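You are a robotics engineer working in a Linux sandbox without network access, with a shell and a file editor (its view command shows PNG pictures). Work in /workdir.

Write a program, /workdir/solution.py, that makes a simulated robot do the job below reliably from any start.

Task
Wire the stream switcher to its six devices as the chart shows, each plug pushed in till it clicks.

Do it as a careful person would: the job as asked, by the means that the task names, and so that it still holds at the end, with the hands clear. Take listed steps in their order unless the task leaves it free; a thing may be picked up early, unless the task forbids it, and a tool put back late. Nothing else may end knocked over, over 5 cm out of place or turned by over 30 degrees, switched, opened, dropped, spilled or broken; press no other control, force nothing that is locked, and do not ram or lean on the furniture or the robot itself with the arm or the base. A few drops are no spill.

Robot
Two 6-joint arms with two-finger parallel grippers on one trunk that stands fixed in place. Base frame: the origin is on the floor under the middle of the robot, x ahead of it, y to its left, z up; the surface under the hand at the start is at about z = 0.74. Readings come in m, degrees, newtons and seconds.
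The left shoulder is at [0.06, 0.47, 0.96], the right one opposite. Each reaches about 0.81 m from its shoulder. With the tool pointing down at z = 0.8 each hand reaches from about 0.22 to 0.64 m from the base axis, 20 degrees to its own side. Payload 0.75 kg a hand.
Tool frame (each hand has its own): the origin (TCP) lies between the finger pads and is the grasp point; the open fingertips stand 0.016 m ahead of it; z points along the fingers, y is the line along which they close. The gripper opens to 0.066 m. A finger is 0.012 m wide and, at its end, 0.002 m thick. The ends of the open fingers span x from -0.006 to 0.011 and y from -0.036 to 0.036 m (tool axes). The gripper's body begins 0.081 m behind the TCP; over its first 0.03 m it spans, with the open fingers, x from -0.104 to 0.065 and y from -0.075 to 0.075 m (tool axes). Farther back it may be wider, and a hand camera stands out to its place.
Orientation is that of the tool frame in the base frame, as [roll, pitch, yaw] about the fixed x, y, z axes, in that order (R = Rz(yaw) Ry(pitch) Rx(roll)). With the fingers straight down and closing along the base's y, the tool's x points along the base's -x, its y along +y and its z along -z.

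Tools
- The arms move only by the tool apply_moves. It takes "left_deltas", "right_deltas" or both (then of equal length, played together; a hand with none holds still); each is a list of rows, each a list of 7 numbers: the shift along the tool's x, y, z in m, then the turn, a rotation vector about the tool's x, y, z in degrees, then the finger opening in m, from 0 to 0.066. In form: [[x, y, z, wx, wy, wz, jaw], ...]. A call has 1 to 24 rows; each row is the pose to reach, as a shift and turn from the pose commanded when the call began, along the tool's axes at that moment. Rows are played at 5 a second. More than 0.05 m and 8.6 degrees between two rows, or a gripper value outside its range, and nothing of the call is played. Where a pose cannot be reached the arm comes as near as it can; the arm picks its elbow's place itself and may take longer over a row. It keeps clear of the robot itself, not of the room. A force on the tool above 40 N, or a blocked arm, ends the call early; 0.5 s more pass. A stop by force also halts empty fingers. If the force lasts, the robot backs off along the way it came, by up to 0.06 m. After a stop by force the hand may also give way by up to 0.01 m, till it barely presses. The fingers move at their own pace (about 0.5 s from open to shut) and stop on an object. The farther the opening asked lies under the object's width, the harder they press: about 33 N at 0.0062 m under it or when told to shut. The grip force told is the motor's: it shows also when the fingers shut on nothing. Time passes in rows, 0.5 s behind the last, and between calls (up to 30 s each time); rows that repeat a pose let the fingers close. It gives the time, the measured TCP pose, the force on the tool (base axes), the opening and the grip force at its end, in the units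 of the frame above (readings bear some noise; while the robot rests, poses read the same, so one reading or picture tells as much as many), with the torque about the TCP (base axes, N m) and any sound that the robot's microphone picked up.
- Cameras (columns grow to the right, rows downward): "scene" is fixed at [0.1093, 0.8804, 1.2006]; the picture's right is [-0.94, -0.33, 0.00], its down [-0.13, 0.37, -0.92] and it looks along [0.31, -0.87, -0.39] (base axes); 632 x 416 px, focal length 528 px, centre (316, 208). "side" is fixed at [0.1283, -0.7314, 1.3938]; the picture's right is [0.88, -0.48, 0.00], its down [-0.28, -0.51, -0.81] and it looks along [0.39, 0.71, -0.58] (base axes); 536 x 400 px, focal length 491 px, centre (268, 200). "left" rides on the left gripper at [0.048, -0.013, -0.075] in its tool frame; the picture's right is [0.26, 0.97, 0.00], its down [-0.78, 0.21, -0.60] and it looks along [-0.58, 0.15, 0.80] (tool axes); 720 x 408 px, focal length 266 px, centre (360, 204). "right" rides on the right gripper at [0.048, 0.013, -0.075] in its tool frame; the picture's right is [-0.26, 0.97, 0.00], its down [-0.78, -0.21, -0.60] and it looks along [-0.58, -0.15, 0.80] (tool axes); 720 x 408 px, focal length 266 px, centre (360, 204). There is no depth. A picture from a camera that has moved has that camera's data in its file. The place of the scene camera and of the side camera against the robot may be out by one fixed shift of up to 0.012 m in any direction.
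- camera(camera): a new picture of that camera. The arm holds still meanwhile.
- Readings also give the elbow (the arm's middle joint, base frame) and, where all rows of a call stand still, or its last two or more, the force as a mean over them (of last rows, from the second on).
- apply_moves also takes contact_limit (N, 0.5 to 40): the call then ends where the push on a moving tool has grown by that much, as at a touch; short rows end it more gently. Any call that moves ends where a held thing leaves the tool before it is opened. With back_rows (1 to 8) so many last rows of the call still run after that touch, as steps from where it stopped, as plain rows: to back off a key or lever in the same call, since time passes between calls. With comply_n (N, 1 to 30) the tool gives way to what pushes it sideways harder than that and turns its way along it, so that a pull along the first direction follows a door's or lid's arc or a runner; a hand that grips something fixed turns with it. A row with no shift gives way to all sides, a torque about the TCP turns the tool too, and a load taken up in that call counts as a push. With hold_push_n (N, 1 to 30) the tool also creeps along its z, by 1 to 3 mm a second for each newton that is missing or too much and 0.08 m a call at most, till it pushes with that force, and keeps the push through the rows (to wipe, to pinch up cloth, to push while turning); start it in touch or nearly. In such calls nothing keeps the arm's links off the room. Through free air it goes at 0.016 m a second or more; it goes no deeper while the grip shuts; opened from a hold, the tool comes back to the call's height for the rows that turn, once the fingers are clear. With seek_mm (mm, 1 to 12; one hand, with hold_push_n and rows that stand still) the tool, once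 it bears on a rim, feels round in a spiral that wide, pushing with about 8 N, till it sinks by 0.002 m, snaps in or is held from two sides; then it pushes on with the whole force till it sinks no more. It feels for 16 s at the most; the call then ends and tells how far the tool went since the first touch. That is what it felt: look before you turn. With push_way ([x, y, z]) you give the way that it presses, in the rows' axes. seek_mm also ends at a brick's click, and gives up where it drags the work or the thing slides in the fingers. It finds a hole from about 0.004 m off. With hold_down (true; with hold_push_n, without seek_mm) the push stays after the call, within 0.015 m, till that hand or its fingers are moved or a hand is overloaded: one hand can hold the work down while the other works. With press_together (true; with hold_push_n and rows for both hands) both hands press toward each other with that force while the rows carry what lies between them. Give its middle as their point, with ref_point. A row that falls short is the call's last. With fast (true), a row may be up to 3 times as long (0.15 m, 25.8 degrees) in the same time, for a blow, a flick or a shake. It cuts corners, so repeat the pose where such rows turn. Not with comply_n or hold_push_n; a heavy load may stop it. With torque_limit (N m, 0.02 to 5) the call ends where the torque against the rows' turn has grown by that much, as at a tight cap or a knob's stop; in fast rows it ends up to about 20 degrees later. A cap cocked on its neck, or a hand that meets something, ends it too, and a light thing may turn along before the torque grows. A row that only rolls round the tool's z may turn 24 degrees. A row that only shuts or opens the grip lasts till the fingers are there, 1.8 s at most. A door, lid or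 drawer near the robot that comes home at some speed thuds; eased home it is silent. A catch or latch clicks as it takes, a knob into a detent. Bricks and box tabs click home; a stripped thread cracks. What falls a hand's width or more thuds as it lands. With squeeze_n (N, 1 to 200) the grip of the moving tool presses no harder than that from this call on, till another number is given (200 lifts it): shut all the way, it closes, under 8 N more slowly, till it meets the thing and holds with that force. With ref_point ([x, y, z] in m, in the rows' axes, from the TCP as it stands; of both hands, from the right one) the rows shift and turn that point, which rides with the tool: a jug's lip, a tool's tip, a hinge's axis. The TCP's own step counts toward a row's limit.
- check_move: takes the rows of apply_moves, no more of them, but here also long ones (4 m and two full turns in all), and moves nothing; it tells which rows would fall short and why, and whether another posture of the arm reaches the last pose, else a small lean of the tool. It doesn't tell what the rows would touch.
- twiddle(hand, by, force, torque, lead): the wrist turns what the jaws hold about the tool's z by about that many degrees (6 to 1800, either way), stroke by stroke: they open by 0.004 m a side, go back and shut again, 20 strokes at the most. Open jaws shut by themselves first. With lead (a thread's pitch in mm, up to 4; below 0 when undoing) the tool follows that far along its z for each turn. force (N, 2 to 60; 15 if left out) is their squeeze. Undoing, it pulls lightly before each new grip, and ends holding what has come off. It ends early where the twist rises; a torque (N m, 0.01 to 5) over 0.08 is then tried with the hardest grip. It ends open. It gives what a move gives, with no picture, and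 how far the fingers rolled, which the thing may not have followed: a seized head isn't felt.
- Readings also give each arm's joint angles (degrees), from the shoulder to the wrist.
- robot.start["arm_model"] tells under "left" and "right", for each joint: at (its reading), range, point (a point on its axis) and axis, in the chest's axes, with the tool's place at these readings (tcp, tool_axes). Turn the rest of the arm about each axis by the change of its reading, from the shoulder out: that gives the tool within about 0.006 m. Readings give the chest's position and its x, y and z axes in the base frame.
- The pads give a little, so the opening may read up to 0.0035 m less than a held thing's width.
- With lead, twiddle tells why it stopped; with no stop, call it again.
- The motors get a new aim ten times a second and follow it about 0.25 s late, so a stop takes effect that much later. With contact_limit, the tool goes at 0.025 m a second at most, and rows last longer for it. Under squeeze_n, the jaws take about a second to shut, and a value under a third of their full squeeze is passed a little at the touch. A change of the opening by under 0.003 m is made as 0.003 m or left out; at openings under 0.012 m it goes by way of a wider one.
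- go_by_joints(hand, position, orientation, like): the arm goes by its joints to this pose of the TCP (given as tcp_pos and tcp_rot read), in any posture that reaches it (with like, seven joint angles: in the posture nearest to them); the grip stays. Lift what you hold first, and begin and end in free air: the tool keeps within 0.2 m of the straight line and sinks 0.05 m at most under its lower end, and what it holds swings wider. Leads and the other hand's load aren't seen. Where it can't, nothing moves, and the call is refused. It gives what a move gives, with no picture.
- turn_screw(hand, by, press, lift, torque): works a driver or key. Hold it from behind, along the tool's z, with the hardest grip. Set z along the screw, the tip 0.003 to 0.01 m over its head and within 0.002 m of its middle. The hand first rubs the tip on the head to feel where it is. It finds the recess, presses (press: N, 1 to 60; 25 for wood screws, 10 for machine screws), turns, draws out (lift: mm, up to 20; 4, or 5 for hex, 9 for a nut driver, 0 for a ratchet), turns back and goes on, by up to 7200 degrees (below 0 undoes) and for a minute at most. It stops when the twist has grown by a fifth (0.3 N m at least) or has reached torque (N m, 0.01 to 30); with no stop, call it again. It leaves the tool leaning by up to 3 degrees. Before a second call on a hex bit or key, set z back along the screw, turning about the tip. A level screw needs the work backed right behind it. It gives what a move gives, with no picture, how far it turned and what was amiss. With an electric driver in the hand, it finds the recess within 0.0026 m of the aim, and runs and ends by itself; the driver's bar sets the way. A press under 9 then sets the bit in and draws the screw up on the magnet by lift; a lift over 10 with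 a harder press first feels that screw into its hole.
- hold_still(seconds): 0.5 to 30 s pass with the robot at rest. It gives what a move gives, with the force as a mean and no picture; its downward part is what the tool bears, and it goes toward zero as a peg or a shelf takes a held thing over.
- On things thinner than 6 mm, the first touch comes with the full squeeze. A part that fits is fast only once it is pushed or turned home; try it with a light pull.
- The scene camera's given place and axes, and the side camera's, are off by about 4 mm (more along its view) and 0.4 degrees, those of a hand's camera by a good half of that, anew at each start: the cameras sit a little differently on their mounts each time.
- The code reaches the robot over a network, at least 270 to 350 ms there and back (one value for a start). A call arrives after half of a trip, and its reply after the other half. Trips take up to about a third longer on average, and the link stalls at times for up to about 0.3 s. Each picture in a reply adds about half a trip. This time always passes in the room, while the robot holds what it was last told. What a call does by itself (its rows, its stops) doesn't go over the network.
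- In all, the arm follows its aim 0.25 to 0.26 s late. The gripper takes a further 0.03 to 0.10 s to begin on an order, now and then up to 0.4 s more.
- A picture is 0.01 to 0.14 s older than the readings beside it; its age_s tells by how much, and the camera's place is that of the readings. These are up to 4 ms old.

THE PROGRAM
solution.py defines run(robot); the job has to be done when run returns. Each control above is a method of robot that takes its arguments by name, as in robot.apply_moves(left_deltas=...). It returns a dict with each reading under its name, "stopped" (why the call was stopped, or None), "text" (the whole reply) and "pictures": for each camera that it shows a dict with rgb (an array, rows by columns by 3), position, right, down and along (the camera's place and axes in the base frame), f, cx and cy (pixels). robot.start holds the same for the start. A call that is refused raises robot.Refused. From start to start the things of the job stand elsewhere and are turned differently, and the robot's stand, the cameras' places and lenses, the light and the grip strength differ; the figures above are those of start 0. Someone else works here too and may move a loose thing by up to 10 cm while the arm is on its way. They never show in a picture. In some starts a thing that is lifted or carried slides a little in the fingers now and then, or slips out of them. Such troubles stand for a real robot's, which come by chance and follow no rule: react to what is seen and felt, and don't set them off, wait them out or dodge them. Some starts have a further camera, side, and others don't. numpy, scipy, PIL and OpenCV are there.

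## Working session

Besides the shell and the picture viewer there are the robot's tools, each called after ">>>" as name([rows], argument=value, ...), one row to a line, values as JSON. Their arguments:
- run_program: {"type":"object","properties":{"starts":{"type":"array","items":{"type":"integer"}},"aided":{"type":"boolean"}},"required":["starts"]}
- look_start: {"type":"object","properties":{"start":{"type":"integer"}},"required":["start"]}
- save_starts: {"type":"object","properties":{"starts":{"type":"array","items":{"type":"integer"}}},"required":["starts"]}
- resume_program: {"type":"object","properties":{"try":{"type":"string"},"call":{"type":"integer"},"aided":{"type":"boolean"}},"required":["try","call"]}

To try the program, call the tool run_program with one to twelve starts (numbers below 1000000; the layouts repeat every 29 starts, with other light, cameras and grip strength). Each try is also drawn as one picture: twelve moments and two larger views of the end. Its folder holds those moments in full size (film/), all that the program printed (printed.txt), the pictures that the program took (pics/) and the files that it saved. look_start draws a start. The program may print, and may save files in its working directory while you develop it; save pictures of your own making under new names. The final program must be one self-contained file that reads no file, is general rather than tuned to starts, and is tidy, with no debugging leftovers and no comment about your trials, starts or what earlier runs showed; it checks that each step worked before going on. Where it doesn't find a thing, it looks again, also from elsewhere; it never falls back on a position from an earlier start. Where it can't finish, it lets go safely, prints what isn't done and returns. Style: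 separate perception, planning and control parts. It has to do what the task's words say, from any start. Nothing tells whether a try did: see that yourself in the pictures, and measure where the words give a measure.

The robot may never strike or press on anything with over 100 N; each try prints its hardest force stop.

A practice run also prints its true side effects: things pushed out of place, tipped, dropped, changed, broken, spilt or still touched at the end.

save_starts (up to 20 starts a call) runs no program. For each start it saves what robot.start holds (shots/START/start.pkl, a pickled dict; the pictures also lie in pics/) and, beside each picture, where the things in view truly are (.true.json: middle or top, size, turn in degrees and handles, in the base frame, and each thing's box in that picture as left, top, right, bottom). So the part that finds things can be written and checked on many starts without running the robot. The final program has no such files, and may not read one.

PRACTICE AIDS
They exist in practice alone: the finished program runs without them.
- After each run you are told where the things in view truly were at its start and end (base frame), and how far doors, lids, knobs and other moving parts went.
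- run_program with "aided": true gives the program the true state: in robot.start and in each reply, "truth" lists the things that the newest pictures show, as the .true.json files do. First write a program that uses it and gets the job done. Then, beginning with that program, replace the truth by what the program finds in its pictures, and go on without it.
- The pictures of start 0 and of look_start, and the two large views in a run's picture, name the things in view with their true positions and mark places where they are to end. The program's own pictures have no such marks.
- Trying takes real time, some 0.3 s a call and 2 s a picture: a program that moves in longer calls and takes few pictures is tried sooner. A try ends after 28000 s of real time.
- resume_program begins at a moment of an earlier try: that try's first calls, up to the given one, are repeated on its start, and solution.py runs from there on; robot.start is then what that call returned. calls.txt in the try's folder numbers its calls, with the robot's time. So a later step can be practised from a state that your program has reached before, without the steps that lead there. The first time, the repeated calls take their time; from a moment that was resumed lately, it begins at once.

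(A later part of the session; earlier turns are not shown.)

```bash
cd /workdir; cat src/p8*.py
```

```text
# ---------------------------------------------------------------- control: handling a plug

def on_table(plug):
    """The level pose at which a plug is taken from the table; it may lie on a cord."""
    flat = flattened(plug)
    rise = middle_of(plug)[2] - middle_of(flat)[2]
    return raised(flat.pose, rise * (rise > 2 * MM))


def in_socket(plug):
    return level((*plug.pose[:2, 3], SOCKET_HEIGHT), heading_of(plug.pose))


def sight_plug(arm, plug):
    """A closer look at a plug that lies before the fingers."""
    sight = arm.look()
    camera = arm.survey.camera(sight)
    seen = fit_plug(sight, camera, plug._replace(blur=0), NEW_VIEW)
    if seen.share < 0.8:
        seen = max(seen, fit_plug(sight, camera, plug._replace(blur=0), GUESSED, (16, 10, 6, 3, 2)), key=merit)
    if seen.share < 0.55 or seen.seen < 0.3 or abs(untwist(inverse(plug.pose) @ seen.pose)[5]) > 25 * DEG:
        raise Setback("the plug is not where it was seen")
    return seen


def holds(arm, colour):
    return -3.5 * MM < arm.opening - body_width(colour) < 1.5 * MM


def check_grip(arm, colour):
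    if not holds(arm, colour):
        raise Setback("the fingers do not hold the plug by its sides")


def close_in(arm, step, resting):
    """Bring the fingers round a plug, looking twice on the way, and shut them; returns the plug as last seen."""
    plug, width = step.plug, body_width(step.plug.colour)
    hold, across = grip_pose(plug.colour, step.grip), np.clip(step.gap - MM, MM, 2 * MM)
    arm.move(raised(hover_pose(resting(plug) @ hold, 0.045), 0.015), jaw=width + 2 * max(step.gap, 7 * MM))
    plug = sight_plug(arm, plug)
    arm.move(hover_pose(resting(plug) @ hold, 0.02), pace=0.015, jaw=width + 2 * step.gap)
    plug = sight_plug(arm, plug)
    pose = resting(plug)
    arm.settle(hover_pose(pose @ hold, 0.016), pose, [4 * MM, across, 5 * MM])
    if arm.settle(pose @ hold, pose, [2.5 * MM, across, 1.2 * MM]) > 3:
        raise Setback("something keeps the fingers from the plug")
    arm.grip(0.0)
    return plug


def grasp(arm, step, resting=on_table):
    """Take hold of a plug's body and find how it sits in the fingers."""
    plug = close_in(arm, step, resting)
    check_grip(arm, plug.colour)
    sight = arm.look()
    held = fit_grasped(sight, arm.survey.mount(arm.hand), arm.survey.tool_in(sight), plug)
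    if held.share < 0.5:
        raise Setback("the plug cannot be made out in the fingers")
    arm.held = arm.grasped = held


def drag(arm, step):
    """Draw a plug by its boot over the table, away from the boxes."""
    way = flattened(close_in(arm, step, on_table)).pose[:3, 0] + [0.8, 0, 0]
    arm.move(raised(frame(-step.pull * way / length(way)) @ arm.pose, 3 * MM), pace=0.012)


def lift(arm, pull):
    """Draw the held plug back from under the cords, raise it a little and see that none has come along."""
    low, back = raised(arm.pose, 3 * MM), -flattened(shifted(arm.held, arm.pose)).pose[:3, 0]
    for distance in (pull, 0.025, 0.025):
        drawn = frame(distance * back) @ low
        arm.move(low, drawn, raised(drawn, 0.022), pace=0.012)
        check_grip(arm, arm.held.colour)
        if not lies_over(arm.look(), arm.survey.mount(arm.hand), arm.held):
            break
        low = drawn


def carry(arm, goal):
    """Bring the held plug over a pose, at carrying height and well in front of the boxes."""
    start, held = arm.pose @ arm.held.pose, arm.held
    front = arm.survey.fronts(np.linspace(start[1, 3], goal[1, 3], 20)).min() - tip_length(held.colour) - 0.025
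    up, over = (level((min(pose[0, 3], front), pose[1, 3], CARRY_HEIGHT), heading_of(pose)) for pose in (start, goal))
    arm.move(*[pose @ inverse(held.pose) for pose in (up, over)], pace=0.02)
    check_grip(arm, held.colour)


def lower(arm, spot):
    goal = spot.pose @ inverse(arm.held.pose)
    arm.move(raised(goal, 0.012), pace=0.015)
    arm.settle(raised(goal, MM), spot.pose, [5 * MM, 5 * MM, 1.5 * MM], 2)


def lay_down(arm, spot):
    carry(arm, spot.pose)
    arm.look()
    lower(arm, spot)


def let_go(arm):
    """Open the fingers a little, draw them back along their length and rise clear of everything."""
    arm.held = None
    for _ in range(3):
        with suppress(Stopped):
            if arm.jaw == 0 or arm.opening < arm.jaw - 3 * MM:
                arm.grip(min(OPEN, max(arm.opening, 0.012) + 0.012))
            if arm.pose[2, 3] < TABLE + 0.13:
                arm.play(between(arm.aim, hover_pose(arm.aim, 0.04), 0.012))
                arm.jaw = OPEN
                back = np.clip(arm.pose[0, 3] - arm.survey.part("switcher")[0] + 0.1, 0, 0.04)
                arm.play(between(arm.aim, frame((-back, 0, TABLE + 0.15 - arm.pose[2, 3])) @ arm.aim, 0.03))
            return


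class Plugging:
    """Guides the held plug into a socket and pushes it home. Offsets are those of its tip in the socket's frame."""

    SIDEWAYS = np.array([0, 1, 1, 0.6, 0.6, 0.6])
    ALONG = np.eye(6)[0]
    SWAY = DEG * np.array([(0, 0, 1), (1, 0, 0), (0, 0, -1), (-1, 0, 0), (0, 0, 0)])
    # Heights tried in turn, since the tip's height is the least sure of all.
    HEIGHTS = MM * np.array([0, 0, 1, -1, 1.9, -1.9])

    def __init__(self, arm, box):
        self.arm, self.box, self.colour = arm, box, arm.held.colour
        self.bias = np.zeros(6)
        self.unseen = np.zeros(2)
        self.clicks = arm.rig.heard["click"]

    @property
    def socket(self):
        return self.arm.survey.socket(self.box, self.colour)

    @property
    def offset(self):
        return untwist(inverse(self.socket) @ self.arm.pose @ tip_of(self.arm.held))

    @property
    def clicked(self):
        return self.arm.rig.heard["click"] > self.clicks

    def tool_for(self, offset):
        return self.socket @ twist(offset) @ inverse(tip_of(self.arm.held))

    def aim(self, offset, force=0.0, way=1):
        axis = self.socket[:3, 0]
        return self.arm.pressing(self.tool_for(offset + self.bias), way * axis, force * axis, self.arm.held.pose[:3, 3])

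    def watch(self):
        """Look at the plug and at the box, which may have gone along with its unseen travel; tells if both were seen."""
        check_grip(self.arm, self.colour)
        ahead, aside = self.unseen
        moves = [np.r_[self.socket[:2, :2] @ move, 0]
                 for move in product(np.linspace(0, ahead, 1 + int(abs(ahead) / (3 * MM) + 0.7)),
                                     (0, aside) if abs(aside) > 2 * MM else (0,))]
        seen = self.arm.look(self.box, moves).fits[self.box] > 0
        if seen:
            self.unseen = np.zeros(2)
        return seen and self.arm.held.share > 0.4

    def stand_off(self):
        """Hold the plug back, up and aside, where the camera sees the socket well."""
        arm = self.arm
        for aside in (12, -12):
            arm.move(self.tool_for(MM * np.array([-25, SIDE[arm.hand] * aside, 18, 0, 0, 0])), pace=0.02)
            if self.watch():
                break
        else:
            raise Setback("the plug or its socket cannot be made out")
        home = self.tool_for(tip_length(self.colour) * self.ALONG)
        if reach_margin(arm.survey, arm.hand, home) < -2 * DEG or not is_clear(arm.survey, frame((-2 * MM, 0, 5 * MM)) @ home):
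            raise Setback("the plug cannot be pushed home with this grip")

    def line_up(self, wanted):
        """Come straight at the socket and stop just before it, till the tip is where it is wanted."""
        arm = self.arm
        for done, gain in enumerate((0.8, 0.6, 0.5, 0.4, 0.4)):
            back, near = self.aim(wanted - 12 * MM * self.ALONG, way=-1), self.aim(wanted - 3.5 * MM * self.ALONG)
            arm.play(between(arm.aim, back, 0.008) + between(back, near, 0.004) + [near])
            self.bias -= gain * (self.offset - wanted) * self.SIDEWAYS
            if done == 0:
                self.watch()
            miss = self.offset - wanted
            if length(miss[1:3]) < 0.9 * MM and length(miss[3:]) < 1.2 * DEG:
                return
        if length(miss[1:3]) > 3 * MM:
            raise Setback("something holds the plug off its socket")

    def press(self, offset, force, pace, sway):
        """One step of pushing; returns how far the plug went."""
        arm = self.arm
        before, reading, goal = self.offset, length(arm.force), self.aim(offset, force)
        try:
            arm.play(between(arm.aim, goal, pace) + [goal @ frame(turn=turn) for turn in self.SWAY] * sway)
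        finally:
            gone = (self.offset - before)[:2]
            self.unseen += max(gone[0], 0), gone[1]
        if reading > 25 and length(arm.force) < 0.3 * reading and not self.clicked:
            arm.relax()
            raise Stopped("the robot has let off the push")
        return gone[0]

    def push(self, wanted, most=40):
        """Push ever harder, but hard only once the tip is surely inside, till the plug clicks or will not go on."""
        force, strained, inside = 0, 0, False
        ahead = max(2 * MM, self.offset[0] + MM)
        with suppress(Stopped):
            for step in range(70):
                gone = self.press(np.r_[ahead, wanted[1:]], force, 0.006 if step else 0.0015, strained > 0)
                check_grip(self.arm, self.colour)
                if not self.clicked and self.unseen[0] > (6 if inside else 1 if force < 9 else 0.3) * MM:
                    self.watch()
                offset = self.offset
                depth, astray = offset[0] - self.unseen[0], offset[1:3] - wanted[1:3]
                if self.clicked or depth < 1.5 * MM and length(astray) > 2.2 * MM:
                    break
                if depth > 3 * MM and not inside:
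                    inside, wanted = True, np.r_[0, wanted[1:3] + np.clip(astray, -1.2 * MM, 1.2 * MM), 0, 0, 0]
                ahead = offset[0] + (2 if gone > MM and force < 5 else 1) * MM
                if gone < 0.8 * MM and length(self.arm.force) > 35:
                    strained += 1
                elif gone < 0.8 * MM:
                    force += 2
                if strained > 4 or force > (most if inside else 18 if depth > 0.8 * MM else 10):
                    break
        self.ease()

    def ease(self):
        """Take the push off without drawing the plug back; a plug that has clicked tells where its box is."""
        arm, survey = self.arm, self.arm.survey
        if length(arm.force) > 8:
            axis = self.socket[:3, 0]
            with suppress(Stopped):
                arm.play(between(arm.aim, arm.pressing(arm.pose, axis * 0.01, axis), 0.02))
        shift = self.offset[:2] - [tip_length(self.colour), 0]
        if self.clicked:
            moved = self.socket[:2, :2] @ (shift * (abs(shift) > 2.5 * MM))
            survey.estimate = survey.loosened(self.box, (2 * MM, 1.5 * MM, 2 * DEG), survey.part(self.box) + [*moved, 0])

    def withdraw(self):
        """Draw the tip back from the socket; tells whether it came out rather than taking the box along."""
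        start = self.offset
        self.arm.play(between(self.arm.aim, self.aim(start * [0, 1, 1, 0, 0, 0] - 12 * MM * self.ALONG, way=-1), 0.005))
        self.watch()
        return self.offset[0] < 0

    def run(self):
        """Returns once the plug is in its socket, clicked or not; a deep one is never pulled out, lest the box come along."""
        carry(self.arm, self.socket @ frame((-tip_length(self.colour) - 0.025, 0, 0)))
        self.arm.look()
        clearly_seen, blocked = None, []
        for height in self.HEIGHTS:
            if clearly_seen is None or self.unseen.any() or length(self.socket[:2, 3] - clearly_seen) > 2.5 * MM:
                self.stand_off()
                clearly_seen = self.socket[:2, 3]
            # A tip that meets the plate early is farther from the camera, and so lower, than it seems.
            wanted = np.array([0, 0, height * (-1 if sum(blocked[:2]) > 2 * MM else 1), 0, 0, 0])
            self.line_up(wanted)
            self.push(wanted)
            blocked.append(self.offset[0] - self.unseen[0])
            if self.clicked or self.offset[0] > 0.55 * tip_length(self.colour) or not self.withdraw():
                return
        raise Setback("the plug does not go in")

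    def finish(self):
        """Push on a plug that is in its socket already; tells whether it is home."""
        self.watch()
        self.push(np.clip(self.offset, -2 * MM, 2 * MM) * [0, 1, 1, 0, 0, 0], 26)
        return self.clicked or self.watch() and self.offset[0] > tip_length(self.colour) - 1.5 * MM
```

```bash
cd /workdir; cat src/p9*.py dev/hooks.py dev/mk.sh dev/sum.sh
```

```text
# ---------------------------------------------------------------- the job

class Scout:
    """Moves the hands' cameras about to find the boxes and the plugs, with one arm out at a time."""

    # Views of the row of boxes: sideways place, height over the table, lean and heading (degrees).
    ROW_VIEWS = ((0.10, 0.16, 20, 0), (0.21, 0.16, 20, 0), (0.33, 0.16, 12, 0), (0.22, 0.12, 30, -15),
                 (0.12, 0.11, 38, 10))
    MORE_ROW_VIEWS = ((0.44, 0.15, 8, 0), (0.27, 0.13, 20, 0), (0.38, 0.13, 10, -10), (0.05, 0.13, 35, 0))

    def __init__(self, rig, table):
        self.rig, self.survey, self.table = rig, rig.survey, table
        self.busy = None

    def park(self, hand):
        self.rig.arms[hand].anchor(tool_at(0.30, SIDE[hand] * 0.33, TABLE + 0.24))

    def arm(self, hand):
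        """One arm to work with; the other gets out of its way."""
        if self.busy not in (None, hand):
            self.park(self.busy)
        self.busy = hand
        return self.rig.arms[hand]

    def over(self, x, y, hand=None, height=0.17):
        """An arm brought to where its camera looks down on a place."""
        arm = self.arm(hand or (self.busy if abs(y) < 0.03 else "left" if y > 0 else "right"))
        arm.anchor(view_over(self.survey, arm.hand, x, y, height))
        return arm

    def view_table(self, x, y, hand=None, height=0.17):
        self.table.update(self.over(x, y, hand, height).look())

    def view_row(self, hand, views):
        arm, survey = self.arm(hand), self.survey
        for y, height, lean, heading in views:
            x = min(0.46, survey.part("switcher")[0] - 0.07) if survey.known else 0.45
            with suppress(Stopped):
                arm.move(tool_at(x, SIDE[hand] * y, TABLE + height, lean * DEG, SIDE[hand] * heading * DEG), jaw=0.0)
            sight = arm.look()
            if hand in survey.locked or survey.lock(sight):
                survey.discover(sight, [box for box in BOXES if box not in survey.known])
        with suppress(Stopped):
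            arm.move(raised(arm.pose, 0.04), jaw=OPEN)

    def look_round(self):
        """Find the boxes and the plugs; tells whether both arms have their bearings."""
        survey = self.survey
        for hand, arm in self.rig.arms.items():
            self.park(hand)
            survey.fit_fingers(arm.look())
        for hand in HANDS:
            self.view_row(hand, self.ROW_VIEWS)
            if hand not in survey.locked:
                self.view_row(hand, self.MORE_ROW_VIEWS)
            if hand in survey.locked:
                x, y, _ = survey.part("switcher")
                for aside in np.arange(0.06, SIDE[hand] * y + 0.46, 0.15):
                    self.view_table(x - 0.09, SIDE[hand] * aside, hand)
        for hand, shift in product(reversed(HANDS), (0, 0.03)):
            if len(survey.known) < len(BOXES) or hand not in survey.locked:
                self.view_row(hand, np.add(self.MORE_ROW_VIEWS, (shift, shift / 2, 0, 0)))
        return len(survey.locked) == len(HANDS)

    def search(self, colour, near, attempt):
        """Look for a lead's missing plugs, beginning near a place; tells whether all are found."""
        x, y, _ = self.survey.part("switcher")
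        views = [(x - distance, y + aside + 0.04 * (attempt % 3))
                 for distance, aside in product((0.07, 0.18), np.arange(-0.48, 0.45, 0.12))]
        for view in sorted(views, key=lambda view: length(view - near)):
            self.view_table(*view, None, (0.17, 0.13)[attempt % 2])
            if len(self.table.loose[colour]) == self.table.wanted(colour):
                return True
        return False

    def view_socket(self, box, colour):
        """The plug in a socket, or None; and whether the socket is seen to be open."""
        x, y = self.survey.socket(box, colour)[:2, 3]
        arm = self.over(x, y)
        for lean, aside in ((20, 0), (12, 0.025), (28, -0.025)):
            arm.move(view_over(self.survey, arm.hand, x - 0.02, y + aside, 0.115, lean * DEG))
            plug, is_open = seat_of(self.survey, arm.look(), box, colour)
            if plug or is_open:
                break
        return plug, is_open


class Job:
    """Plugs in one lead after another, then looks at every socket."""

    # After so many setbacks a lead waits for the others; after three times as many it is given up.
    PATIENCE = 4

    def __init__(self, robot):
        self.rig = Rig(robot)
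        self.survey, self.table = self.rig.survey, Table(self.rig.survey)
        self.scout = Scout(self.rig, self.table)
        self.home, self.doubtful, self.unchecked = set(), set(), set()
        self.setbacks, self.presses, self.cleared = Counter(), Counter(), Counter()
        self.failed_grips = {colour: [] for colour in CHART}
        self.last_seen = {colour: np.array([0.42, 0.0]) for colour in CHART}

    def arm_for(self, step):
        """The arm for a step, which leaves nothing on the table or in the sockets sure."""
        self.table.fresh, self.unchecked = [], set(self.survey.filled)
        if step.grip.hand != self.scout.busy:
            self.scout.over(*middle_of(step.plug)[:2], step.grip.hand)
        return self.scout.arm(step.grip.hand)

    def perform(self, step):
        arm, colour = self.arm_for(step), step.plug.colour
        try:
            if not (step.box or step.spot):
                self.setbacks[colour] += 0.5
                drag(arm, step)
                return
            grasp(arm, step)
            lift(arm, step.pull)
            self.table.forget(step.plug)
            if step.spot:
                self.setbacks[colour] += 0.25
                lay_down(arm, step.spot)
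                self.table.loose[colour].append(step.spot)
            else:
                plugging = Plugging(arm, step.box)
                plugging.run()
                self.note_plugged((step.box, colour), plugging.clicked)
        except Setback as setback:
            self.setbacks[colour] += 1
            self.failed_grips[colour].append(step.grip)
            self.recover(arm, step, isinstance(setback, Stopped))
        finally:
            let_go(arm)

    def note_plugged(self, socket, clicked):
        self.survey.filled.add(socket)
        self.unchecked.add(socket)
        (self.home if clicked else self.doubtful).add(socket)

    def recover(self, arm, step, snagged):
        """Lay down a plug that is still held: on a free spot near by or, if it is caught, where it is."""
        if arm.held is None:
            return
        plug = shifted(arm.held, arm.pose)
        spot, (x, y, _) = flattened(plug), middle_of(plug)
        self.table.forget(step.plug)
        if not holds(arm, plug.colour):
            if step.box and length(tip_of(plug)[:3, 3] - self.survey.socket(step.box, plug.colour)[:3, 3]) < 0.035:
                self.note_plugged((step.box, plug.colour), False)
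                self.last_seen[plug.colour] = np.array([x, y])
                return
        else:
            with suppress(Setback):
                if not snagged:
                    spot = min(free_spots(self.table, plug, y - 0.048, y + 0.05, (0.04, 0.06, 0.08)), key=lambda entry: entry[0])[1]
                    carry(arm, spot.pose)
                elif tip_of(plug)[0, 3] > self.survey.fronts(y) - 0.015:
                    spot = shifted(spot, frame((self.survey.fronts(y) - 0.025 - tip_of(plug)[0, 3], 0, 0)))
                lower(arm, spot)
        self.table.loose[plug.colour].append(spot)

    def check(self, socket):
        """Look at a plug that should be home; push it on if it is not, and note it if it is out."""
        box, colour = socket
        plug, is_open = self.scout.view_socket(box, colour)
        if plug is None:
            if is_open or socket not in self.home:
                self.survey.filled.discard(socket)
                self.home.discard(socket)
                self.last_seen[colour] = self.survey.socket(box, colour)[:2, 3] - [0.04, 0]
                self.setbacks[colour] += 1
            return
        if place(inverse(self.survey.socket(box, colour)), plug.pose[:3, 3])[0] < -3 * MM:
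            self.home.discard(socket)
        if socket not in self.home and self.presses[socket] < 4:
            self.presses[socket] += 1
            self.doubtful.add(socket)
            self.press_home(plug, box)

    def press_home(self, plug, box):
        pushes = plugging_costs(self.survey, box, plug.colour)
        if not pushes:
            return
        step = Step(plug, min(pushes, key=pushes.get), 5 * MM, 0, box, None)
        arm = self.arm_for(step)
        try:
            grasp(arm, step, in_socket)
            if Plugging(arm, box).finish():
                self.home.add((box, plug.colour))
        finally:
            let_go(arm)

    def work_on(self, colour, later):
        """One step for a lead: find its plugs, clear the way of its cord, or bring a plug on."""
        table = self.table
        if len(table.loose[colour]) < table.wanted(colour):
            if not self.scout.search(colour, self.last_seen[colour], int(self.setbacks[colour])):
                self.setbacks[colour] += 2
        paths = [cord_path(self.survey, lead) for lead in (colour, *later)]
        others = [plug for plug in table.plugs()
                  if plug.colour in later and self.cleared[colour, plug.colour] < 3 and is_endangered(paths[0], plug, 0.02)]
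        stale = [plug for plug in table.loose[colour] + others if not table.is_fresh(plug)]
        if stale:
            plug = min(stale, key=lambda plug: abs(middle_of(plug)[1] - self.rig.arms[self.scout.busy].pose[1, 3]))
            self.last_seen[plug.colour] = middle_of(plug)[:2]
            self.scout.view_table(*middle_of(plug)[:2])
            if not table.is_fresh(plug):
                table.forget(plug)
            return
        for plug in others:
            if is_endangered(paths[0], plug):
                self.cleared[colour, plug.colour] += 1
                step = Handling(table, plug).aside(paths[:1 + later.index(plug.colour)])
                if step:
                    return self.perform(step)
        for plug, box in moves_of(table, colour):
            step = Handling(table, plug, self.failed_grips[colour]).to_socket(box)
            if step:
                return self.perform(step)
        self.setbacks[colour] += 2
        table.fresh = []

    def advance(self):
        """Do the next thing that is due; tells whether there was any."""
        if self.rig.heard.pop("pop", 0):
            self.doubtful |= self.survey.filled
        rounds = {colour: self.setbacks[colour] // self.PATIENCE for colour, lead in CHART.items()
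                  if self.table.wanted(colour) and lead.device in self.survey.known}
        colours = [colour for colour in rounds if rounds[colour] == min(*rounds.values(), 2)]
        due = self.doubtful or not colours and self.unchecked
        with suppress(Setback):
            if due:
                here = self.rig.arms[self.scout.busy].pose[1, 3]
                socket = min(due, key=lambda socket: abs(self.survey.socket(*socket)[1, 3] - here))
                self.doubtful.discard(socket)
                self.unchecked.discard(socket)
                self.check(socket)
            elif colours:
                first, *later = lead_order(self.table, colours)
                self.work_on(first, later)
            else:
                return False
        return True

    def run(self):
        try:
            if self.scout.look_round():
                for _ in range(500):
                    if not self.advance():
                        break
        finally:
            for hand, arm in self.rig.arms.items():
                let_go(arm)
                with suppress(Setback):
                    self.scout.park(hand)
            for box, colour in SOCKETS:
                if (box, colour) not in self.home:
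                    print(f"Not done: the {colour} lead is not clicked into the {box}.")


def run(robot):
    Job(robot).run()

# ---- dev hooks
import pickle as _pk, traceback as _tb, time as _time
_LOG = []; _N = [0]
np.set_printoptions(precision=4, suppress=True, linewidth=200)
_DBG = open('dbg.txt', 'w')
def dbg(*a): print(*a, file=_DBG, flush=True)
def _f(T): return f"{(T[:3,3]*1e3).round(1)}{np.degrees(Rotation.from_matrix(T[:3,:3]).as_euler('xyz')).round(1)}"
def _p(p): return f"{p.colour[0]}({p.pose[0,3]*1e3:.0f},{p.pose[1,3]*1e3:.0f},{np.degrees(heading_of(p.pose)):.0f})"
def _o(o): return f"{(o[:3]*1e3).round(1)}{np.degrees(o[3:]).round(1)}"
def _wrap(owner, name, before=None, after=None):
    old = owner[name] if isinstance(owner, dict) else getattr(owner, name)
    def new(*a, **k):
        if before: before(*a, **k)
        r = old(*a, **k)
        if after: after(r, *a, **k)
        return r
    owner.__setitem__(name, new) if isinstance(owner, dict) else setattr(owner, name, new)
def _sb(self, m): Exception.__init__(self, m); dbg('!!', f'#{_N[0]}', str(m)[:90])
Setback.__init__ = _sb
def _step(job, r): dbg(f"== #{_N[0]} {r.box or ('spot' if r.spot else 'drag')} {_p(r.plug)} z{middle_of(r.plug)[2]*1e3:.0f} s{r.plug.share:.2f} {r.grip.hand[0]} lean{np.degrees(r.grip.lean):.0f} back{r.grip.back*1e3:.0f} gap{r.gap*1e3:.0f} pull{r.pull*1e3:.0f} {_p(r.spot) if r.spot else ''}")
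_wrap(Job, 'arm_for', _step)
_wrap(Job, 'work_on', lambda j, c, later: dbg('  map', ' '.join(_p(p) + ('*' if j.table.is_fresh(p) else '') for p in j.table.plugs()), '|', c, ''.join(x[0] for x in later)))
_wrap(Scout, 'search', None, lambda r, s, c, *a: dbg('!!', f'#{_N[0]}', 'search', c, r))
_wrap(Scout, 'look_round', None, lambda r, s: dbg('boxes', {b: (s.survey.part(b) * [1e3, 1e3, 57.3]).round().tolist() for b in s.survey.known}))
_wrap(Plugging, 'line_up', None, lambda r, s, w: dbg(f"   lined h{w[2]*1e3:.1f} {_o(s.offset)}"))
_wrap(Plugging, 'press', None, lambda r, s, o, f, *a: dbg(f"    push ff{f} {_o(s.offset)} u{(s.unseen*1e3).round(1)}"))
_wrap(Plugging, 'run', None, lambda r, s: s.clicked or dbg('!!', f'#{_N[0]}', 'left in', _o(s.offset)))
_wrap(Handling, 'to_socket', None, lambda r, s, b: r or dbg('!!', f'#{_N[0]}', 'no route', _p(s.plug), len(s.picks)))
_wrap(Handling, 'aside', None, lambda r, s, b: r or dbg('!!', f'#{_N[0]}', 'no aside', _p(s.plug)))
_wrap(globals(), 'lies_over', None, lambda r, *a: r and dbg('!!', f'#{_N[0]}', 'lies over'))
def _last(): return [e for e in _LOG if e['kind'] == 'look'][-1]
def _seat(r, S, s, b, c):
    if r[0]: _last()['plugs'].append((c, inverse(S.camera(s)) @ r[0].pose))
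    dbg('?? ', f'#{_N[0]}', b[:3], c[0], f"{_o(untwist(inverse(S.socket(b, c)) @ r[0].pose))} s{r[0].share:.2f} seen{r[0].seen:.2f}" if r[0] else 'none', 'OPEN' if r[1] else '')
_wrap(globals(), 'seat_of', None, _seat)
def _sp(p, arm, old): _last()['plugs'].append((p.colour, inverse(_last()['cam']) @ p.pose)); dbg(f"    sight {_f(p.pose)} s{p.share:.2f} seen{p.seen:.2f} b{p.blur:.2f} from {_f(old.pose)}")
_wrap(globals(), 'sight_plug', None, _sp)
def _gr(p, s, m, t, old): _last()['plugs'].append((p.colour, inverse(m) @ p.pose)); _last()['grasp'] = tuple(old); dbg(f"    grasped {_f(p.pose)} s{p.share:.2f} b{p.blur:.2f} sd{np.sqrt(p.doubt[4,4])/DEG:.1f} from {_f(inverse(t) @ old.pose)}")
_wrap(globals(), 'fit_grasped', None, _gr)
_call = Rig.call
def _lcall(self, control, **a):
    _N[0] += 1
    try: r = _call(self, control, **a)
    except self.robot.Refused as e: dbg('!! refused', control, str(e)[:200]); raise
    if control == 'camera':
        if r.get('heard'): dbg('!! heard in camera', r['heard'])
        return r
    extra = [l for l in r['text'].split('\n') if not l.startswith(('left_', 'right_', 'chest', 'time', 'left joints allow', 'right joints allow', 'stops so far', 'stopped in'))]
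    _LOG.append(dict(kind='call', n=_N[0], control=control, args=a, reply={k: v for k, v in r.items() if k not in ('pictures',)},
                     aim={h: x.aim for h, x in self.arms.items()}, pose={h: x.pose for h, x in self.arms.items()}))
    h = a.get('hand') or ('left' if 'left_deltas' in a else 'right')
    dbg(f"  #{_N[0]} t{r['time']:.0f} {h[0]}{control[0]} {(self.arms[h].pose[:3, 3]*1e3).round(1)} F{r[h+'_contact_force']} w{r[h+'_gripper_width']*1e3:.1f} {'STOP ' + r['stopped'][15:130] if r['stopped'] else ''} {str(extra)[:200] if extra else ''}")
    return r
Rig.call = _lcall
_look = Arm.look
def _llook(self, *a):
    before = Estimate(*[x.copy() for x in self.rig.survey.estimate]); was = self.grasped
    s = _look(self, *a); S = self.rig.survey; s.n = _N[0]
    _LOG.append(dict(kind='look', n=_N[0], hand=s.hand, joints=s.joints, jaw=s.jaw, cam=S.camera(s), mount=S.mount(s.hand), tool=S.tool_in(s), fits=s.fits,
                     boxes={b: S.box(b) for b in S.known}, before=tuple(before), known=list(S.known), filled=set(S.filled), plugs=[], args=a))
    if self.held: _LOG[-1]['plugs'].append((self.held.colour, inverse(S.mount(s.hand)) @ self.held.pose)); _LOG[-1]['held'] = tuple(self.held); _LOG[-1]['was'] = tuple(was)
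    dbg(f"  look {s.n}", {k[:3]: round(float(v), 2) for k, v in s.fits.items()}, (S.part(a[0]) * [1e3, 1e3, 57.3]).round(1) if a else '',
        f"held {_f(self.held.pose)} s{self.held.share:.2f} b{self.held.blur:.2f}{' slid' if self.held is self.grasped else ''}" if self.held else '')
    return s
Arm.look = _llook
def _upd(r, self, s):
    e = _last(); e['scan'] = True
    e['plugs'] += [(p.colour, inverse(e['cam']) @ p.pose) for p in self.plugs() if self.is_fresh(p)]
_wrap(Table, 'update', None, _upd)
_run = run
def run(robot):
    t = _time.time()
    try: _run(robot)
    except Exception: dbg(_tb.format_exc()); print("EXC", _tb.format_exc()[-300:])
    finally: _pk.dump(_LOG, open('log.pkl', 'wb')); dbg('real', round(_time.time() - t), 'cpu', round(_time.process_time()), 'calls', _N[0])
#!/bin/bash
cd /workdir; cat src/p*.py $1 dev/hooks.py > solution.py; python3 -m py_compile solution.py
#!/bin/bash
# summary of runs; -b: only lines with trouble
python3 - "$@" <<'P'
import sys,re,glob,os
args=sys.argv[1:]; brief='-b' in args
for pat in [a for a in args if a!='-b']:
  for d in sorted(glob.glob(f'/workdir/runs/{pat}*' if '_' not in pat else f'/workdir/runs/{pat}')):
    out=[]; line=''; gaps=[]; real=''
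    for l in open(d+'/dbg.txt'):
        l=l.rstrip()
        if l.startswith('=='): out.append(line); line=l[3:].replace(' s1.00','').replace(' gap7','').replace(' pull0','').replace(' back18','').replace(' lean31','')+'|'
        elif l.startswith('   lined'): line+=' '+l.split()[1].replace('.0','').replace('-0','0')
        elif 'snap' in l or 'heard: click' in l: m=re.search(r'F\[(.*?)\]',l); line+=' SNAP'+(f"{sum(float(x)**2 for x in m.group(1).split(','))**.5:.0f}" if m else '')
        elif 'pop' in l or 'thud' in l: line+=' POP' if 'pop' in l else ' THUD'
        elif l.startswith('!!'): line+=' '+re.sub(r"stopped in row \d+ \(\w+ hand\): ",'STOP ',l)[:62]
        elif l.startswith('??'):
            m=re.search(r'#(\d+) (\w+) (\w) \[ *(-?[\d.]+)',l)
            gaps.append(f"{m.group(3)}{m.group(4)}" if m else '('+' '.join(l.split()[1:])+')')
        elif l.startswith(('real','Traceback')): real+=' '+l
    out.append(line)
    print('#####',os.path.basename(d),f"snaps {sum(o.count('SNAP') for o in out)} steps {len(out)-1}",real)
    for o in out:
        if o and (not brief or '!!' in o or 'POP' in o or 'THUD' in o or o.count(' h')>1 or 'drag' in o): print(o)
    print('  gaps',' '.join(gaps))
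P
```

```bash
cd /workdir; cat src/p3*.py src/p4*.py
```

```text
# ---------------------------------------------------------------- perception: pictures and edges

Edges = namedtuple("Edges", "points pixels normals expected")


def sample(image, pixels):
    maps = np.asarray(pixels, np.float32) - 0.5
    return cv2.remap(image, maps[..., 0], maps[..., 1], cv2.INTER_LINEAR, borderMode=cv2.BORDER_REPLICATE)


def disc(size):
    return cv2.getStructuringElement(cv2.MORPH_ELLIPSE, (size, size))


class Sight:
    """One picture of a hand's camera, with the readings that go with it."""

    def __init__(self, hand, picture, joints, jaw):
        self.hand, self.joints, self.jaw = hand, joints, jaw
        self.rgb = picture["rgb"].astype(np.float32)
        self.grey = self.rgb.mean(2)
        self.focal, self.centre = picture["f"], np.array([picture["cx"], picture["cy"]])
        axes = np.c_[picture["right"], picture["down"], picture["along"]]
        self.read_pose = frame(picture["position"], Rotation.from_matrix(axes).as_rotvec())
        self.hidden = np.zeros(self.grey.shape, np.uint8)
        brightest = self.rgb.max(2)
        neutral = self.rgb[(brightest > 45) & (self.rgb.min(2) > 0.72 * brightest)]
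        balance = np.median(neutral / neutral.mean(1, keepdims=True), 0) if len(neutral) > 500 else 1
        smooth = cv2.GaussianBlur(self.rgb / balance, (0, 0), 0.6)
        self.hue, saturation, self.value = cv2.split(cv2.cvtColor(smooth, cv2.COLOR_RGB2HSV))
        self.chroma = saturation * self.value
        self.tints = {}

    def strength(self, colour, brightness):
        if colour not in self.tints:
            hue, saturation = HUES[colour]
            apart = abs((self.hue - hue + 180) % 360 - 180)
            self.tints[colour] = np.clip((24 - apart) / 10, 0, 1) * self.chroma / saturation
        return self.tints[colour] / (brightness + 10)

    def likeness(self, colour):
        """How much each pixel has a lead's colour, from 0 to 1; for white, how much it lacks colour."""
        if colour not in HUES:
            return np.clip(2.5 - 10 * self.chroma / (self.value + 10), 0, 1)
        return np.clip(1.6 * self.strength(colour, self.value) - 0.4, 0, 1)

    def other_leads(self, colour):
        """Mask of what has the colour of another lead."""
        coloured = np.max([self.likeness(other) for other in HUES if other != colour], 0) > 0.6
        return cv2.dilate(cv2.erode(np.uint8(coloured), disc(2)), disc(5))

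    def tone(self, colour):
        """A picture in which a lead of that colour is brighter than what is round it."""
        if colour not in HUES:
            return self.grey
        return 40 + 100 * self.strength(colour, cv2.GaussianBlur(self.value, (0, 0), 4))

    def project(self, points):
        """Pixels of points given in the camera's frame."""
        return points[..., :2] / np.maximum(points[..., 2:], 1e-3) * self.focal + self.centre

    def rays(self, pixels):
        return np.c_[(pixels - self.centre) / self.focal, np.ones(len(pixels))]

    def cover(self, pieces, pose, margin):
        """Mask of the convex pieces of a thing at a pose in the camera's frame."""
        mask = np.zeros_like(self.hidden)
        for piece in pieces:
            points = place(pose, piece)
            points = points[points[:, 2] > 0.005]
            if len(points) > 2:
                corners = np.round(self.project(points) - 0.5).astype(np.int32)
                cv2.fillConvexPoly(mask, cv2.convexHull(corners), 1)
        return cv2.dilate(mask, disc(2 * margin + 1))

    def shows(self, pixels, hidden):
        height, width = self.grey.shape
        inside = ((pixels > 3) & (pixels < [width - 3, height - 3])).all(-1)
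        columns, rows = np.moveaxis(np.clip(pixels, 0, [width - 1, height - 1]).astype(int), -1, 0)
        return inside & (hidden[rows, columns] == 0)

    def outline(self, piece, pose, spacing=3.0):
        """Points along the silhouette of a convex piece, with their pixels and outward normals."""
        points = place(pose, piece)
        ahead = points[:, 2] > 0.02
        if ahead.sum() < 3:
            return np.zeros((0, 3)), np.zeros((0, 2)), np.zeros((0, 2))
        pixels = self.project(points[ahead])
        ring = cv2.convexHull(pixels.astype(np.float32), returnPoints=False).ravel()
        ring = np.r_[ring, ring[0]]
        sides = np.diff(pixels[ring], axis=0)
        ends = np.r_[0, np.cumsum(length(sides) + 1e-9)]
        count = max(10, int(ends[-1] / spacing))
        along = (np.arange(count) + 0.5) * ends[-1] / count
        outward = np.c_[sides[:, 1], -sides[:, 0]] / np.diff(ends)[:, None]
        near = min(1.5, ends[-1] / 16)
        before, here, after = (outward[np.searchsorted(ends[1:-1], (along + d) % ends[-1])]
                               for d in (-near, 0, near))
        smooth = (before * after).sum(1) > 0.3
        points = np.stack([np.interp(along, ends, axis) for axis in piece[ahead][ring].T], 1)[smooth]
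        return points, self.project(place(pose, points)), here[smooth]

    def edges(self, image, outline, hidden, reach, sign=1):
        """Steps from bright to dark (sign -1: dark to bright, 0: either) across an outline, within reach of it."""
        seen = self.shows(outline[1], hidden)
        points, pixels, normals = (part[seen] for part in outline)
        if not len(points):
            return Edges(points, pixels, normals, 0)
        offsets = np.arange(-reach - 1, reach + 1.01, 0.25)
        lines = pixels[:, None] + offsets[:, None] * normals[:, None]
        sideways = normals[:, None, ::-1] * [-1, 1]
        profile = sum(sample(image, lines + k * sideways) for k in (-1, 0, 1)) / 3
        drop, offsets = profile[:, :-8] - profile[:, 8:], offsets[4:-4]
        drop = sign * drop if sign else abs(drop)
        best = np.arange(len(drop)), np.argmax(drop * np.exp(-0.5 * (offsets / reach) ** 2), 1)
        weight = np.maximum(drop - 0.6 * drop[best][:, None], 0) * (abs(offsets - offsets[best[1], None]) < 1.6)
        offset = (weight * offsets).sum(1) / (weight.sum(1) + 1e-9)
        contrast = drop[best] / (2 * profile[:, 4:-4][best] + 10)
        good = (contrast > 0.035) & (abs(offset) < reach - 0.3)
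        return Edges(points[good], (pixels + offset[:, None] * normals)[good], normals[good], len(points))

    def misses(self, edges, pose):
        return ((self.project(place(pose, edges.points)) - edges.pixels) * edges.normals).sum(1)

    def agreement(self, edges, pose):
        """Number of edge points that a pose explains."""
        return int((abs(self.misses(edges, pose)) < 0.9).sum())

    def dark_spots(self):
        """Middles and areas (pixels) of small dark patches on an even ground: possible sockets."""
        grey = cv2.GaussianBlur(self.grey, (0, 0), 0.6)
        ground = cv2.morphologyEx(grey, cv2.MORPH_CLOSE, disc(25))
        spots = []
        for share in (0.8, 0.68, 0.55):
            count, labels, stats, middles = cv2.connectedComponentsWithStats(np.uint8(grey < share * ground))
            for label in np.flatnonzero(self.shows(middles, self.hidden) & (stats[:, 4] >= 3) & (stats[:, 4] < 900)):
                x, y, width, height, _ = stats[label]
                middle = middles[label] + 0.5
                if min(x, y) < 3 or any(length(middle - spot[:2]) < 3 for spot in spots):
                    continue
                window = np.s_[y - 3:y + height + 3, x - 3:x + width + 3]
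                patch, spot = grey[window], np.uint8(labels[window] == label)
                inner, outer = (cv2.dilate(spot, np.ones((size, size), np.uint8)) > 0 for size in (3, 7))
                low, usual, high = np.percentile(patch[outer & ~inner], [10, 50, 90])
                if low > 0.8 * usual and high < 1.25 * usual and usual > 20 and patch[spot > 0].min() < 0.7 * usual:
                    spots.append(np.r_[middle, np.clip((usual - patch[inner]) / (0.7 * usual), 0, 1).sum()])
        return np.reshape(spots, (-1, 3))


def join(parts):
    return Edges(*(np.vstack(column) for column in list(zip(*parts))[:3]), sum(part.expected for part in parts))


Estimate = namedtuple("Estimate", "value spread")


def fit_edges(sight, prior, poses_of, edges_of, reaches, start=None, free=None):
    """Robust fit of a state to a picture.

    poses_of(state) gives the poses of some things in the camera's frame, edges_of(poses, reach)
    the edges found for each. Returns the new estimate and, for each thing, the number of edge
    points that it explains and the number that should be in view.
    """
    state = np.array(prior.value if start is None else start, float)
    stiffness = np.linalg.inv(prior.spread)
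    for reach in reaches:
        found = edges_of(poses_of(state), reach)

        def misses(trial):
            return np.concatenate([sight.misses(*pair) for pair in zip(found, poses_of(trial))])

        miss = misses(state)
        slope = np.zeros((len(miss), len(state)))
        for index in range(len(state)) if free is None else free:
            nudged = state.copy()
            nudged[index] += 1e-6
            slope[:, index] = (misses(nudged) - miss) / 1e-6
        for _ in range(3):
            weight = 1 / (1 + (4 * miss / reach) ** 2) / 0.6 ** 2
            information = slope.T @ (slope * weight[:, None]) + stiffness
            step = -np.linalg.solve(information, slope.T @ (weight * miss) + stiffness @ (state - prior.value))
            state, miss = state + step, miss + slope @ step
    tally = [(sight.agreement(edges, pose), edges.expected) for edges, pose in zip(found, poses_of(state))]
    return Estimate(state, np.linalg.inv(information)), tally


# ---------------------------------------------------------------- perception: arms and boxes

class Survey:
    """Running estimate of how each arm's readings err and of where the boxes stand.

    For each arm: an offset for every joint, the camera's misplacement on the hand, and a small
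    rest that holds only near the present pose. For each box: x, y and heading.
    """

    ARM_SPREAD = np.r_[[1.2 * DEG] * 3, [3 * DEG] * 3, [2.5 * MM] * 3, [0.3 * DEG] * 3,
                       [0.6 * MM] * 3, [0.2 * DEG] * 3]
    UNKNOWN = np.array([0.1, 0.1, 6 * DEG])

    def __init__(self, chains, mounts):
        self.chains, self.mounts = chains, mounts
        self.index = {hand: np.arange(18) + 18 * k for k, hand in enumerate(HANDS)}
        self.index.update({box: np.arange(3) + 36 + 3 * k for k, box in enumerate(BOXES)})
        spread = np.r_[self.ARM_SPREAD, self.ARM_SPREAD, np.tile(self.UNKNOWN, len(BOXES)), 2 * MM]
        self.estimate = Estimate(np.zeros(len(spread)), np.diag(spread ** 2))
        self.known, self.locked, self.filled = [], set(), set()
        self.last_joints = {}

    def part(self, name, state=None):
        return (self.estimate.value if state is None else state)[self.index[name]]

    def correction(self, hand, joints, state=None):
        """The frames before and behind a read tool pose that make it the true one."""
        state = self.estimate.value if state is None else state
        errors, chain = self.part(hand, state), self.chains[hand]
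        before = chain.forward(joints + errors[:6]) @ inverse(chain.forward(joints))
        before[2, 3] += state[-1]
        return before, twist(errors[12:])

    def tool(self, hand, joints, read_pose, state=None):
        before, behind = self.correction(hand, joints, state)
        return before @ read_pose @ behind

    def joints_for(self, hand, goal, near):
        """The joint readings at which the tool truly is at a goal, and by how much they miss it."""
        errors = self.part(hand)
        goal = frame((0, 0, -self.estimate.value[-1])) @ goal @ inverse(twist(errors[12:]))
        joints, miss = self.chains[hand].solve(goal, near + errors[:6])
        return joints - errors[:6], miss

    def mount(self, hand, state=None):
        return twist(self.part(hand, state)[6:12]) @ self.mounts[hand]

    def tool_in(self, sight, state=None):
        return self.tool(sight.hand, sight.joints, sight.read_pose @ inverse(self.mounts[sight.hand]), state)

    def camera(self, sight, state=None):
        return self.tool_in(sight, state) @ self.mount(sight.hand, state)

    def box(self, box, state=None):
        x, y, heading = self.part(box, state)
        return level((x, y, SOCKET_HEIGHT), heading)

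    def socket(self, box, colour):
        return self.box(box) @ frame((0, socket_offsets(box)[colour] * MM, 0))

    def fronts(self, ys):
        """How far ahead the row of boxes begins, at some sideways places."""
        fronts = np.full(np.shape(ys), self.part("switcher")[0] + 0.03)
        for box in self.known:
            x, y, heading = self.part(box)
            beside = abs(ys - y) < PLATE_WIDTH[box] * MM / 2 + 0.012
            fronts = np.where(beside, np.minimum(fronts, x - (ys - y) * heading), fronts)
        return fronts

    def loosened(self, box, spread, pose=None):
        """The estimate with more doubt about a box, which may also be given a new pose."""
        value, doubt = self.estimate.value.copy(), self.estimate.spread.copy()
        doubt[self.index[box], self.index[box]] += np.square(spread)
        if pose is not None:
            value[self.index[box]] = pose
        return Estimate(value, doubt)

    def filled_mask(self, sight):
        """Mask of the plugs that are in their sockets."""
        pieces = [place(self.socket(box, colour), piece) for box, colour in self.filled
                  for piece in plug_pieces(colour)[:2]]
        return sight.cover(pieces, inverse(self.camera(sight)), 4)

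    def begin(self, sight):
        """Mask the fingers in a new picture and let the arm's local error fade with its travel."""
        travel = abs(sight.joints - self.last_joints.get(sight.hand, sight.joints)).max()
        self.last_joints[sight.hand] = sight.joints
        keep, local = np.exp(-0.15 - travel / (25 * DEG)), self.index[sight.hand][12:]
        value, spread = self.estimate
        value[local] *= keep
        spread[local] *= keep
        spread[:, local] *= keep
        spread[local, local] += (1 - keep ** 2) * self.ARM_SPREAD[12:] ** 2
        sight.hidden = sight.cover(finger_pieces(sight.jaw), inverse(self.mount(sight.hand)), 3)

    def fit_fingers(self, sight):
        """Find where the camera sits on its hand from the outline of the open, empty fingers."""
        pieces = finger_pieces(sight.jaw)

        def edges_of(poses, reach):
            hidden = sight.cover(pieces[2:], poses[0], 8)
            outlines = [sight.outline(piece, poses[0], 5) for piece in pieces[:2]]
            return [join([sight.edges(sight.grey, [part[outline[0][:, 2] > -0.015] for part in outline],
                                      hidden, reach, -1) for outline in outlines])]

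        estimate, [(good, expected)] = fit_edges(
            sight, self.estimate, lambda state: [inverse(self.mount(sight.hand, state))], edges_of,
            (16, 10, 6, 3, 2), free=self.index[sight.hand][6:12])
        if good > 0.7 * expected:
            self.estimate = estimate
        return good > 0.7 * expected

    def spots(self, sight):
        """Possible sockets as rows of x, y, area and pixel."""
        spots, camera = sight.dark_spots(), self.camera(sight)
        rays = sight.rays(spots[:, :2]) @ camera[:3, :3].T
        spots, rays = spots[rays[:, 2] < -0.15], rays[rays[:, 2] < -0.15]
        depth = (SOCKET_HEIGHT - camera[2, 3]) / rays[:, 2]
        area = spots[:, 2] * (depth / sight.focal) ** 2 / abs(rays[:, 0])
        return np.c_[camera[:2, 3] + depth[:, None] * rays[:, :2], area, spots[:, :2]]

    def fit_boxes(self, sight, boxes, prior, reaches, edges_of=None, start=None):
        def poses_of(state):
            world = inverse(self.camera(sight, state))
            return [world @ self.box(box, state) for box in boxes]

        def plate_edges(poses, reach):
            return [box_edges(sight, box, pose, reach) for box, pose in zip(boxes, poses)]

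        free = np.r_[np.concatenate([self.index[name] for name in [sight.hand, *boxes]]), -1]
        return fit_edges(sight, prior, poses_of, edges_of or plate_edges, reaches, start, free)

    def lock(self, sight):
        """First fix of an arm, on the switcher's row of sockets."""
        spots = self.spots(sight)
        for pose, pairs in switcher_guesses(spots)[:4]:
            prior = self.estimate if self.known else self.loosened("switcher", np.zeros(3), pose)
            points = np.repeat([(0, socket_offsets("switcher")[colour] * MM, 0) for colour in pairs], 2, 0)
            pixels = np.repeat(spots[list(pairs.values()), 3:], 2, 0)
            marks = Edges(points, pixels, np.tile(np.eye(2), (len(pairs), 1)), len(points))
            rough, _ = self.fit_boxes(sight, ["switcher"], prior, (200, 30, 8), lambda poses, reach: [marks])
            fine, [(good, expected)] = self.fit_boxes(sight, ["switcher"], prior, (6, 4, 2.5, 2), start=rough.value)
            if good > 70 and good > 0.75 * expected:
                self.estimate, self.known = fine, self.known or ["switcher"]
                self.locked.add(sight.hand)
                return True
        return False

    def tally(self, sight, box, state=None):
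        """Edge points found and expected on a box's sockets, on its plate's long edges and on its two ends."""
        pose = inverse(self.camera(sight, state)) @ self.box(box, state)
        (plate, sign), *sockets = box_outlines(sight, box, pose)
        ends = np.trunc(1.001 * plate[0][:, 1] / (PLATE_WIDTH[box] * MM / 2))
        found = [join([sight.edges(sight.grey, outline, sight.hidden, 2, -1) for outline, _ in sockets])]
        found += [sight.edges(sight.grey, [part[ends == end] for part in plate], sight.hidden, 2, sign)
                  for end in (0, 1, -1)]
        return np.array([(sight.agreement(edges, pose), edges.expected) for edges in found]).T

    def share(self, sight, box, state=None):
        """How well a box fits a picture, from 0 to 1; its many long edges do not outweigh the rest."""
        good, expected = self.tally(sight, box, state)
        weights = np.minimum(expected, (20, 25, 7, 7))
        return weights @ (good / np.maximum(expected, 1)) / max(weights.sum(), 7)

    def update(self, sight):
        """Refine everything from the known boxes in a picture; returns how well each one fits."""
        counts = {box: self.tally(sight, box)[1].sum() for box in self.known}
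        boxes = [box for box in self.known if counts[box] >= 8]
        shares = {}
        while boxes:
            estimate, _ = self.fit_boxes(sight, boxes, self.estimate, (6, 3, 2))
            shares.update({box: self.share(sight, box, estimate.value) for box in boxes})
            worst = min(boxes, key=shares.get)
            if shares[worst] > 0.8:
                self.estimate = estimate
                break
            boxes.remove(worst)
        for box in shares:
            if shares[box] < 0.88 and counts[box] >= 20:
                shares[box] = self.refind(sight, box, max(0.9, shares[box] + 0.1)) or shares[box]
        return shares

    def follow(self, sight, box, moves, spread, least=0.55):
        """Find a box that may have made one of some moves (x, y, heading); returns how well it fits, or 0."""
        best = least, None
        for move in moves:
            prior = self.loosened(box, spread, self.part(box) + move)
            estimate, [(good, _)] = self.fit_boxes(sight, [box], prior, (7, 4, 2.5, 2))
            share = self.share(sight, box, estimate.value) * (good >= 7)
            if share > best[0] + 0.05 * (best[1] is not None):
                best = share, estimate
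            if share > 0.95:
                break
        if best[1] is None:
            return 0
        self.estimate = best[1]
        return best[0]

    def refind(self, sight, box, least):
        """Look for a box round its last place, and wherever a dark spot could be one of its open sockets."""
        moves = [(x * MM, y * MM, 0) for x, y in product((0, 9, -9, 18), (0, 5, -5, 11, -11))]
        spots, here = self.spots(sight), self.part(box)
        for colour, offset in socket_offsets(box).items():
            for (x, y, area, *_), heading in product(spots, (here[2], 0, 10 * DEG, -10 * DEG)):
                move = np.r_[place(level((x, y, 0), heading), (0, -offset * MM, 0))[:2], heading] - here
                if ((box, colour) not in self.filled and abs(np.log(area / socket_area(colour))) < 0.6
                        and abs(move[0]) < 0.09 and abs(move[1]) < 0.035):
                    moves.append(move)
        return self.follow(sight, box, moves, (3 * MM, 3 * MM, 4 * DEG), least)

    def discover(self, sight, boxes):
        """Look for devices by their socket and plate, anywhere along the switcher's row."""
        spots = self.spots(sight)
        for box in boxes:
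            colour, = socket_offsets(box)
            row = self.part("switcher")
            taken = [(self.box(other)[1, 3], PLATE_WIDTH[other] * MM / 2) for other in self.known]
            best = 0.8, None
            for x, y, area, *_ in spots:
                if abs(x - row[0]) > 0.13 or abs(np.log(area / socket_area(colour))) > 0.6:
                    continue
                if any(abs(y - middle) < half for middle, half in taken):
                    continue
                estimate, _ = self.fit_boxes(sight, [box], self.loosened(box, self.UNKNOWN, (x, y, 0)), (5, 3, 2))
                good, expected = self.tally(sight, box, estimate.value)[:, :2 if box == "router" else 4]
                best = max(best, ((good / np.maximum(expected, 3)).min(), estimate), key=lambda entry: entry[0])
            if best[1] is not None:
                self.estimate = best[1]
                self.known.append(box)


def box_outlines(sight, box, pose):
    """Outlines of a box's plate and sockets, each with the sign of its edge."""
    if box == "router":
        rim = sight.outline(section((PLATE_WIDTH[box], ROUTER_FRONT)), pose, 5)
        top = (rim[0][:, 2] > 0) & (abs(rim[0][:, 1]) < 0.45 * PLATE_WIDTH[box] * MM)
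        outlines = [([part[top] for part in rim], -1)]
    else:
        outlines = [(sight.outline(section((PLATE_WIDTH[box], PLATE_HEIGHT)), pose, 4), 1)]
    for colour, offset in socket_offsets(box).items():
        outlines.append((sight.outline(section(CHART[colour].socket, -0.3, offset), pose, 2.5), -1))
    return outlines


def box_edges(sight, box, pose, reach):
    return join([sight.edges(sight.grey, outline, sight.hidden, reach, sign)
                 for outline, sign in box_outlines(sight, box, pose)])


def switcher_guesses(spots):
    """Ways in which dark spots could be the switcher's sockets, best first: (pose, spot of each lead)."""
    colours = sorted(CHART, key=lambda colour: CHART[colour].port)
    areas = np.array([socket_area(colour) for colour in colours])
    pitch, guesses = PORT_PITCH * MM, {}
    for first, second, gap in product(spots, spots, range(2, 6)):
        step = (second[:2] - first[:2]) / gap
        if not (0.7 * pitch < -step[1] < 1.5 * pitch and abs(step[0]) < 0.3 * abs(step[1])):
            continue
        for port in range(6 - gap):
            places = first[:2] + np.outer(np.arange(6) - port, step)
            sizes = np.log(spots[:, 2] / (areas[:, None] * (step @ step) / pitch ** 2))
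            match = np.exp(-0.5 * ((length(places[:, None] - spots[:, :2]) / 0.005) ** 2 + (sizes / 0.6) ** 2))
            pairs = {colour: row.argmax() for colour, row in zip(colours, match) if row.max() > 0.2}
            if len(pairs) >= 4:
                pose = np.r_[places.mean(0), np.arctan2(step[0], -step[1])]
                guesses[tuple(pairs.items())] = match.max(1).sum(), pose, pairs
    return [guess[1:] for guess in sorted(guesses.values(), key=lambda guess: -guess[0])]
```

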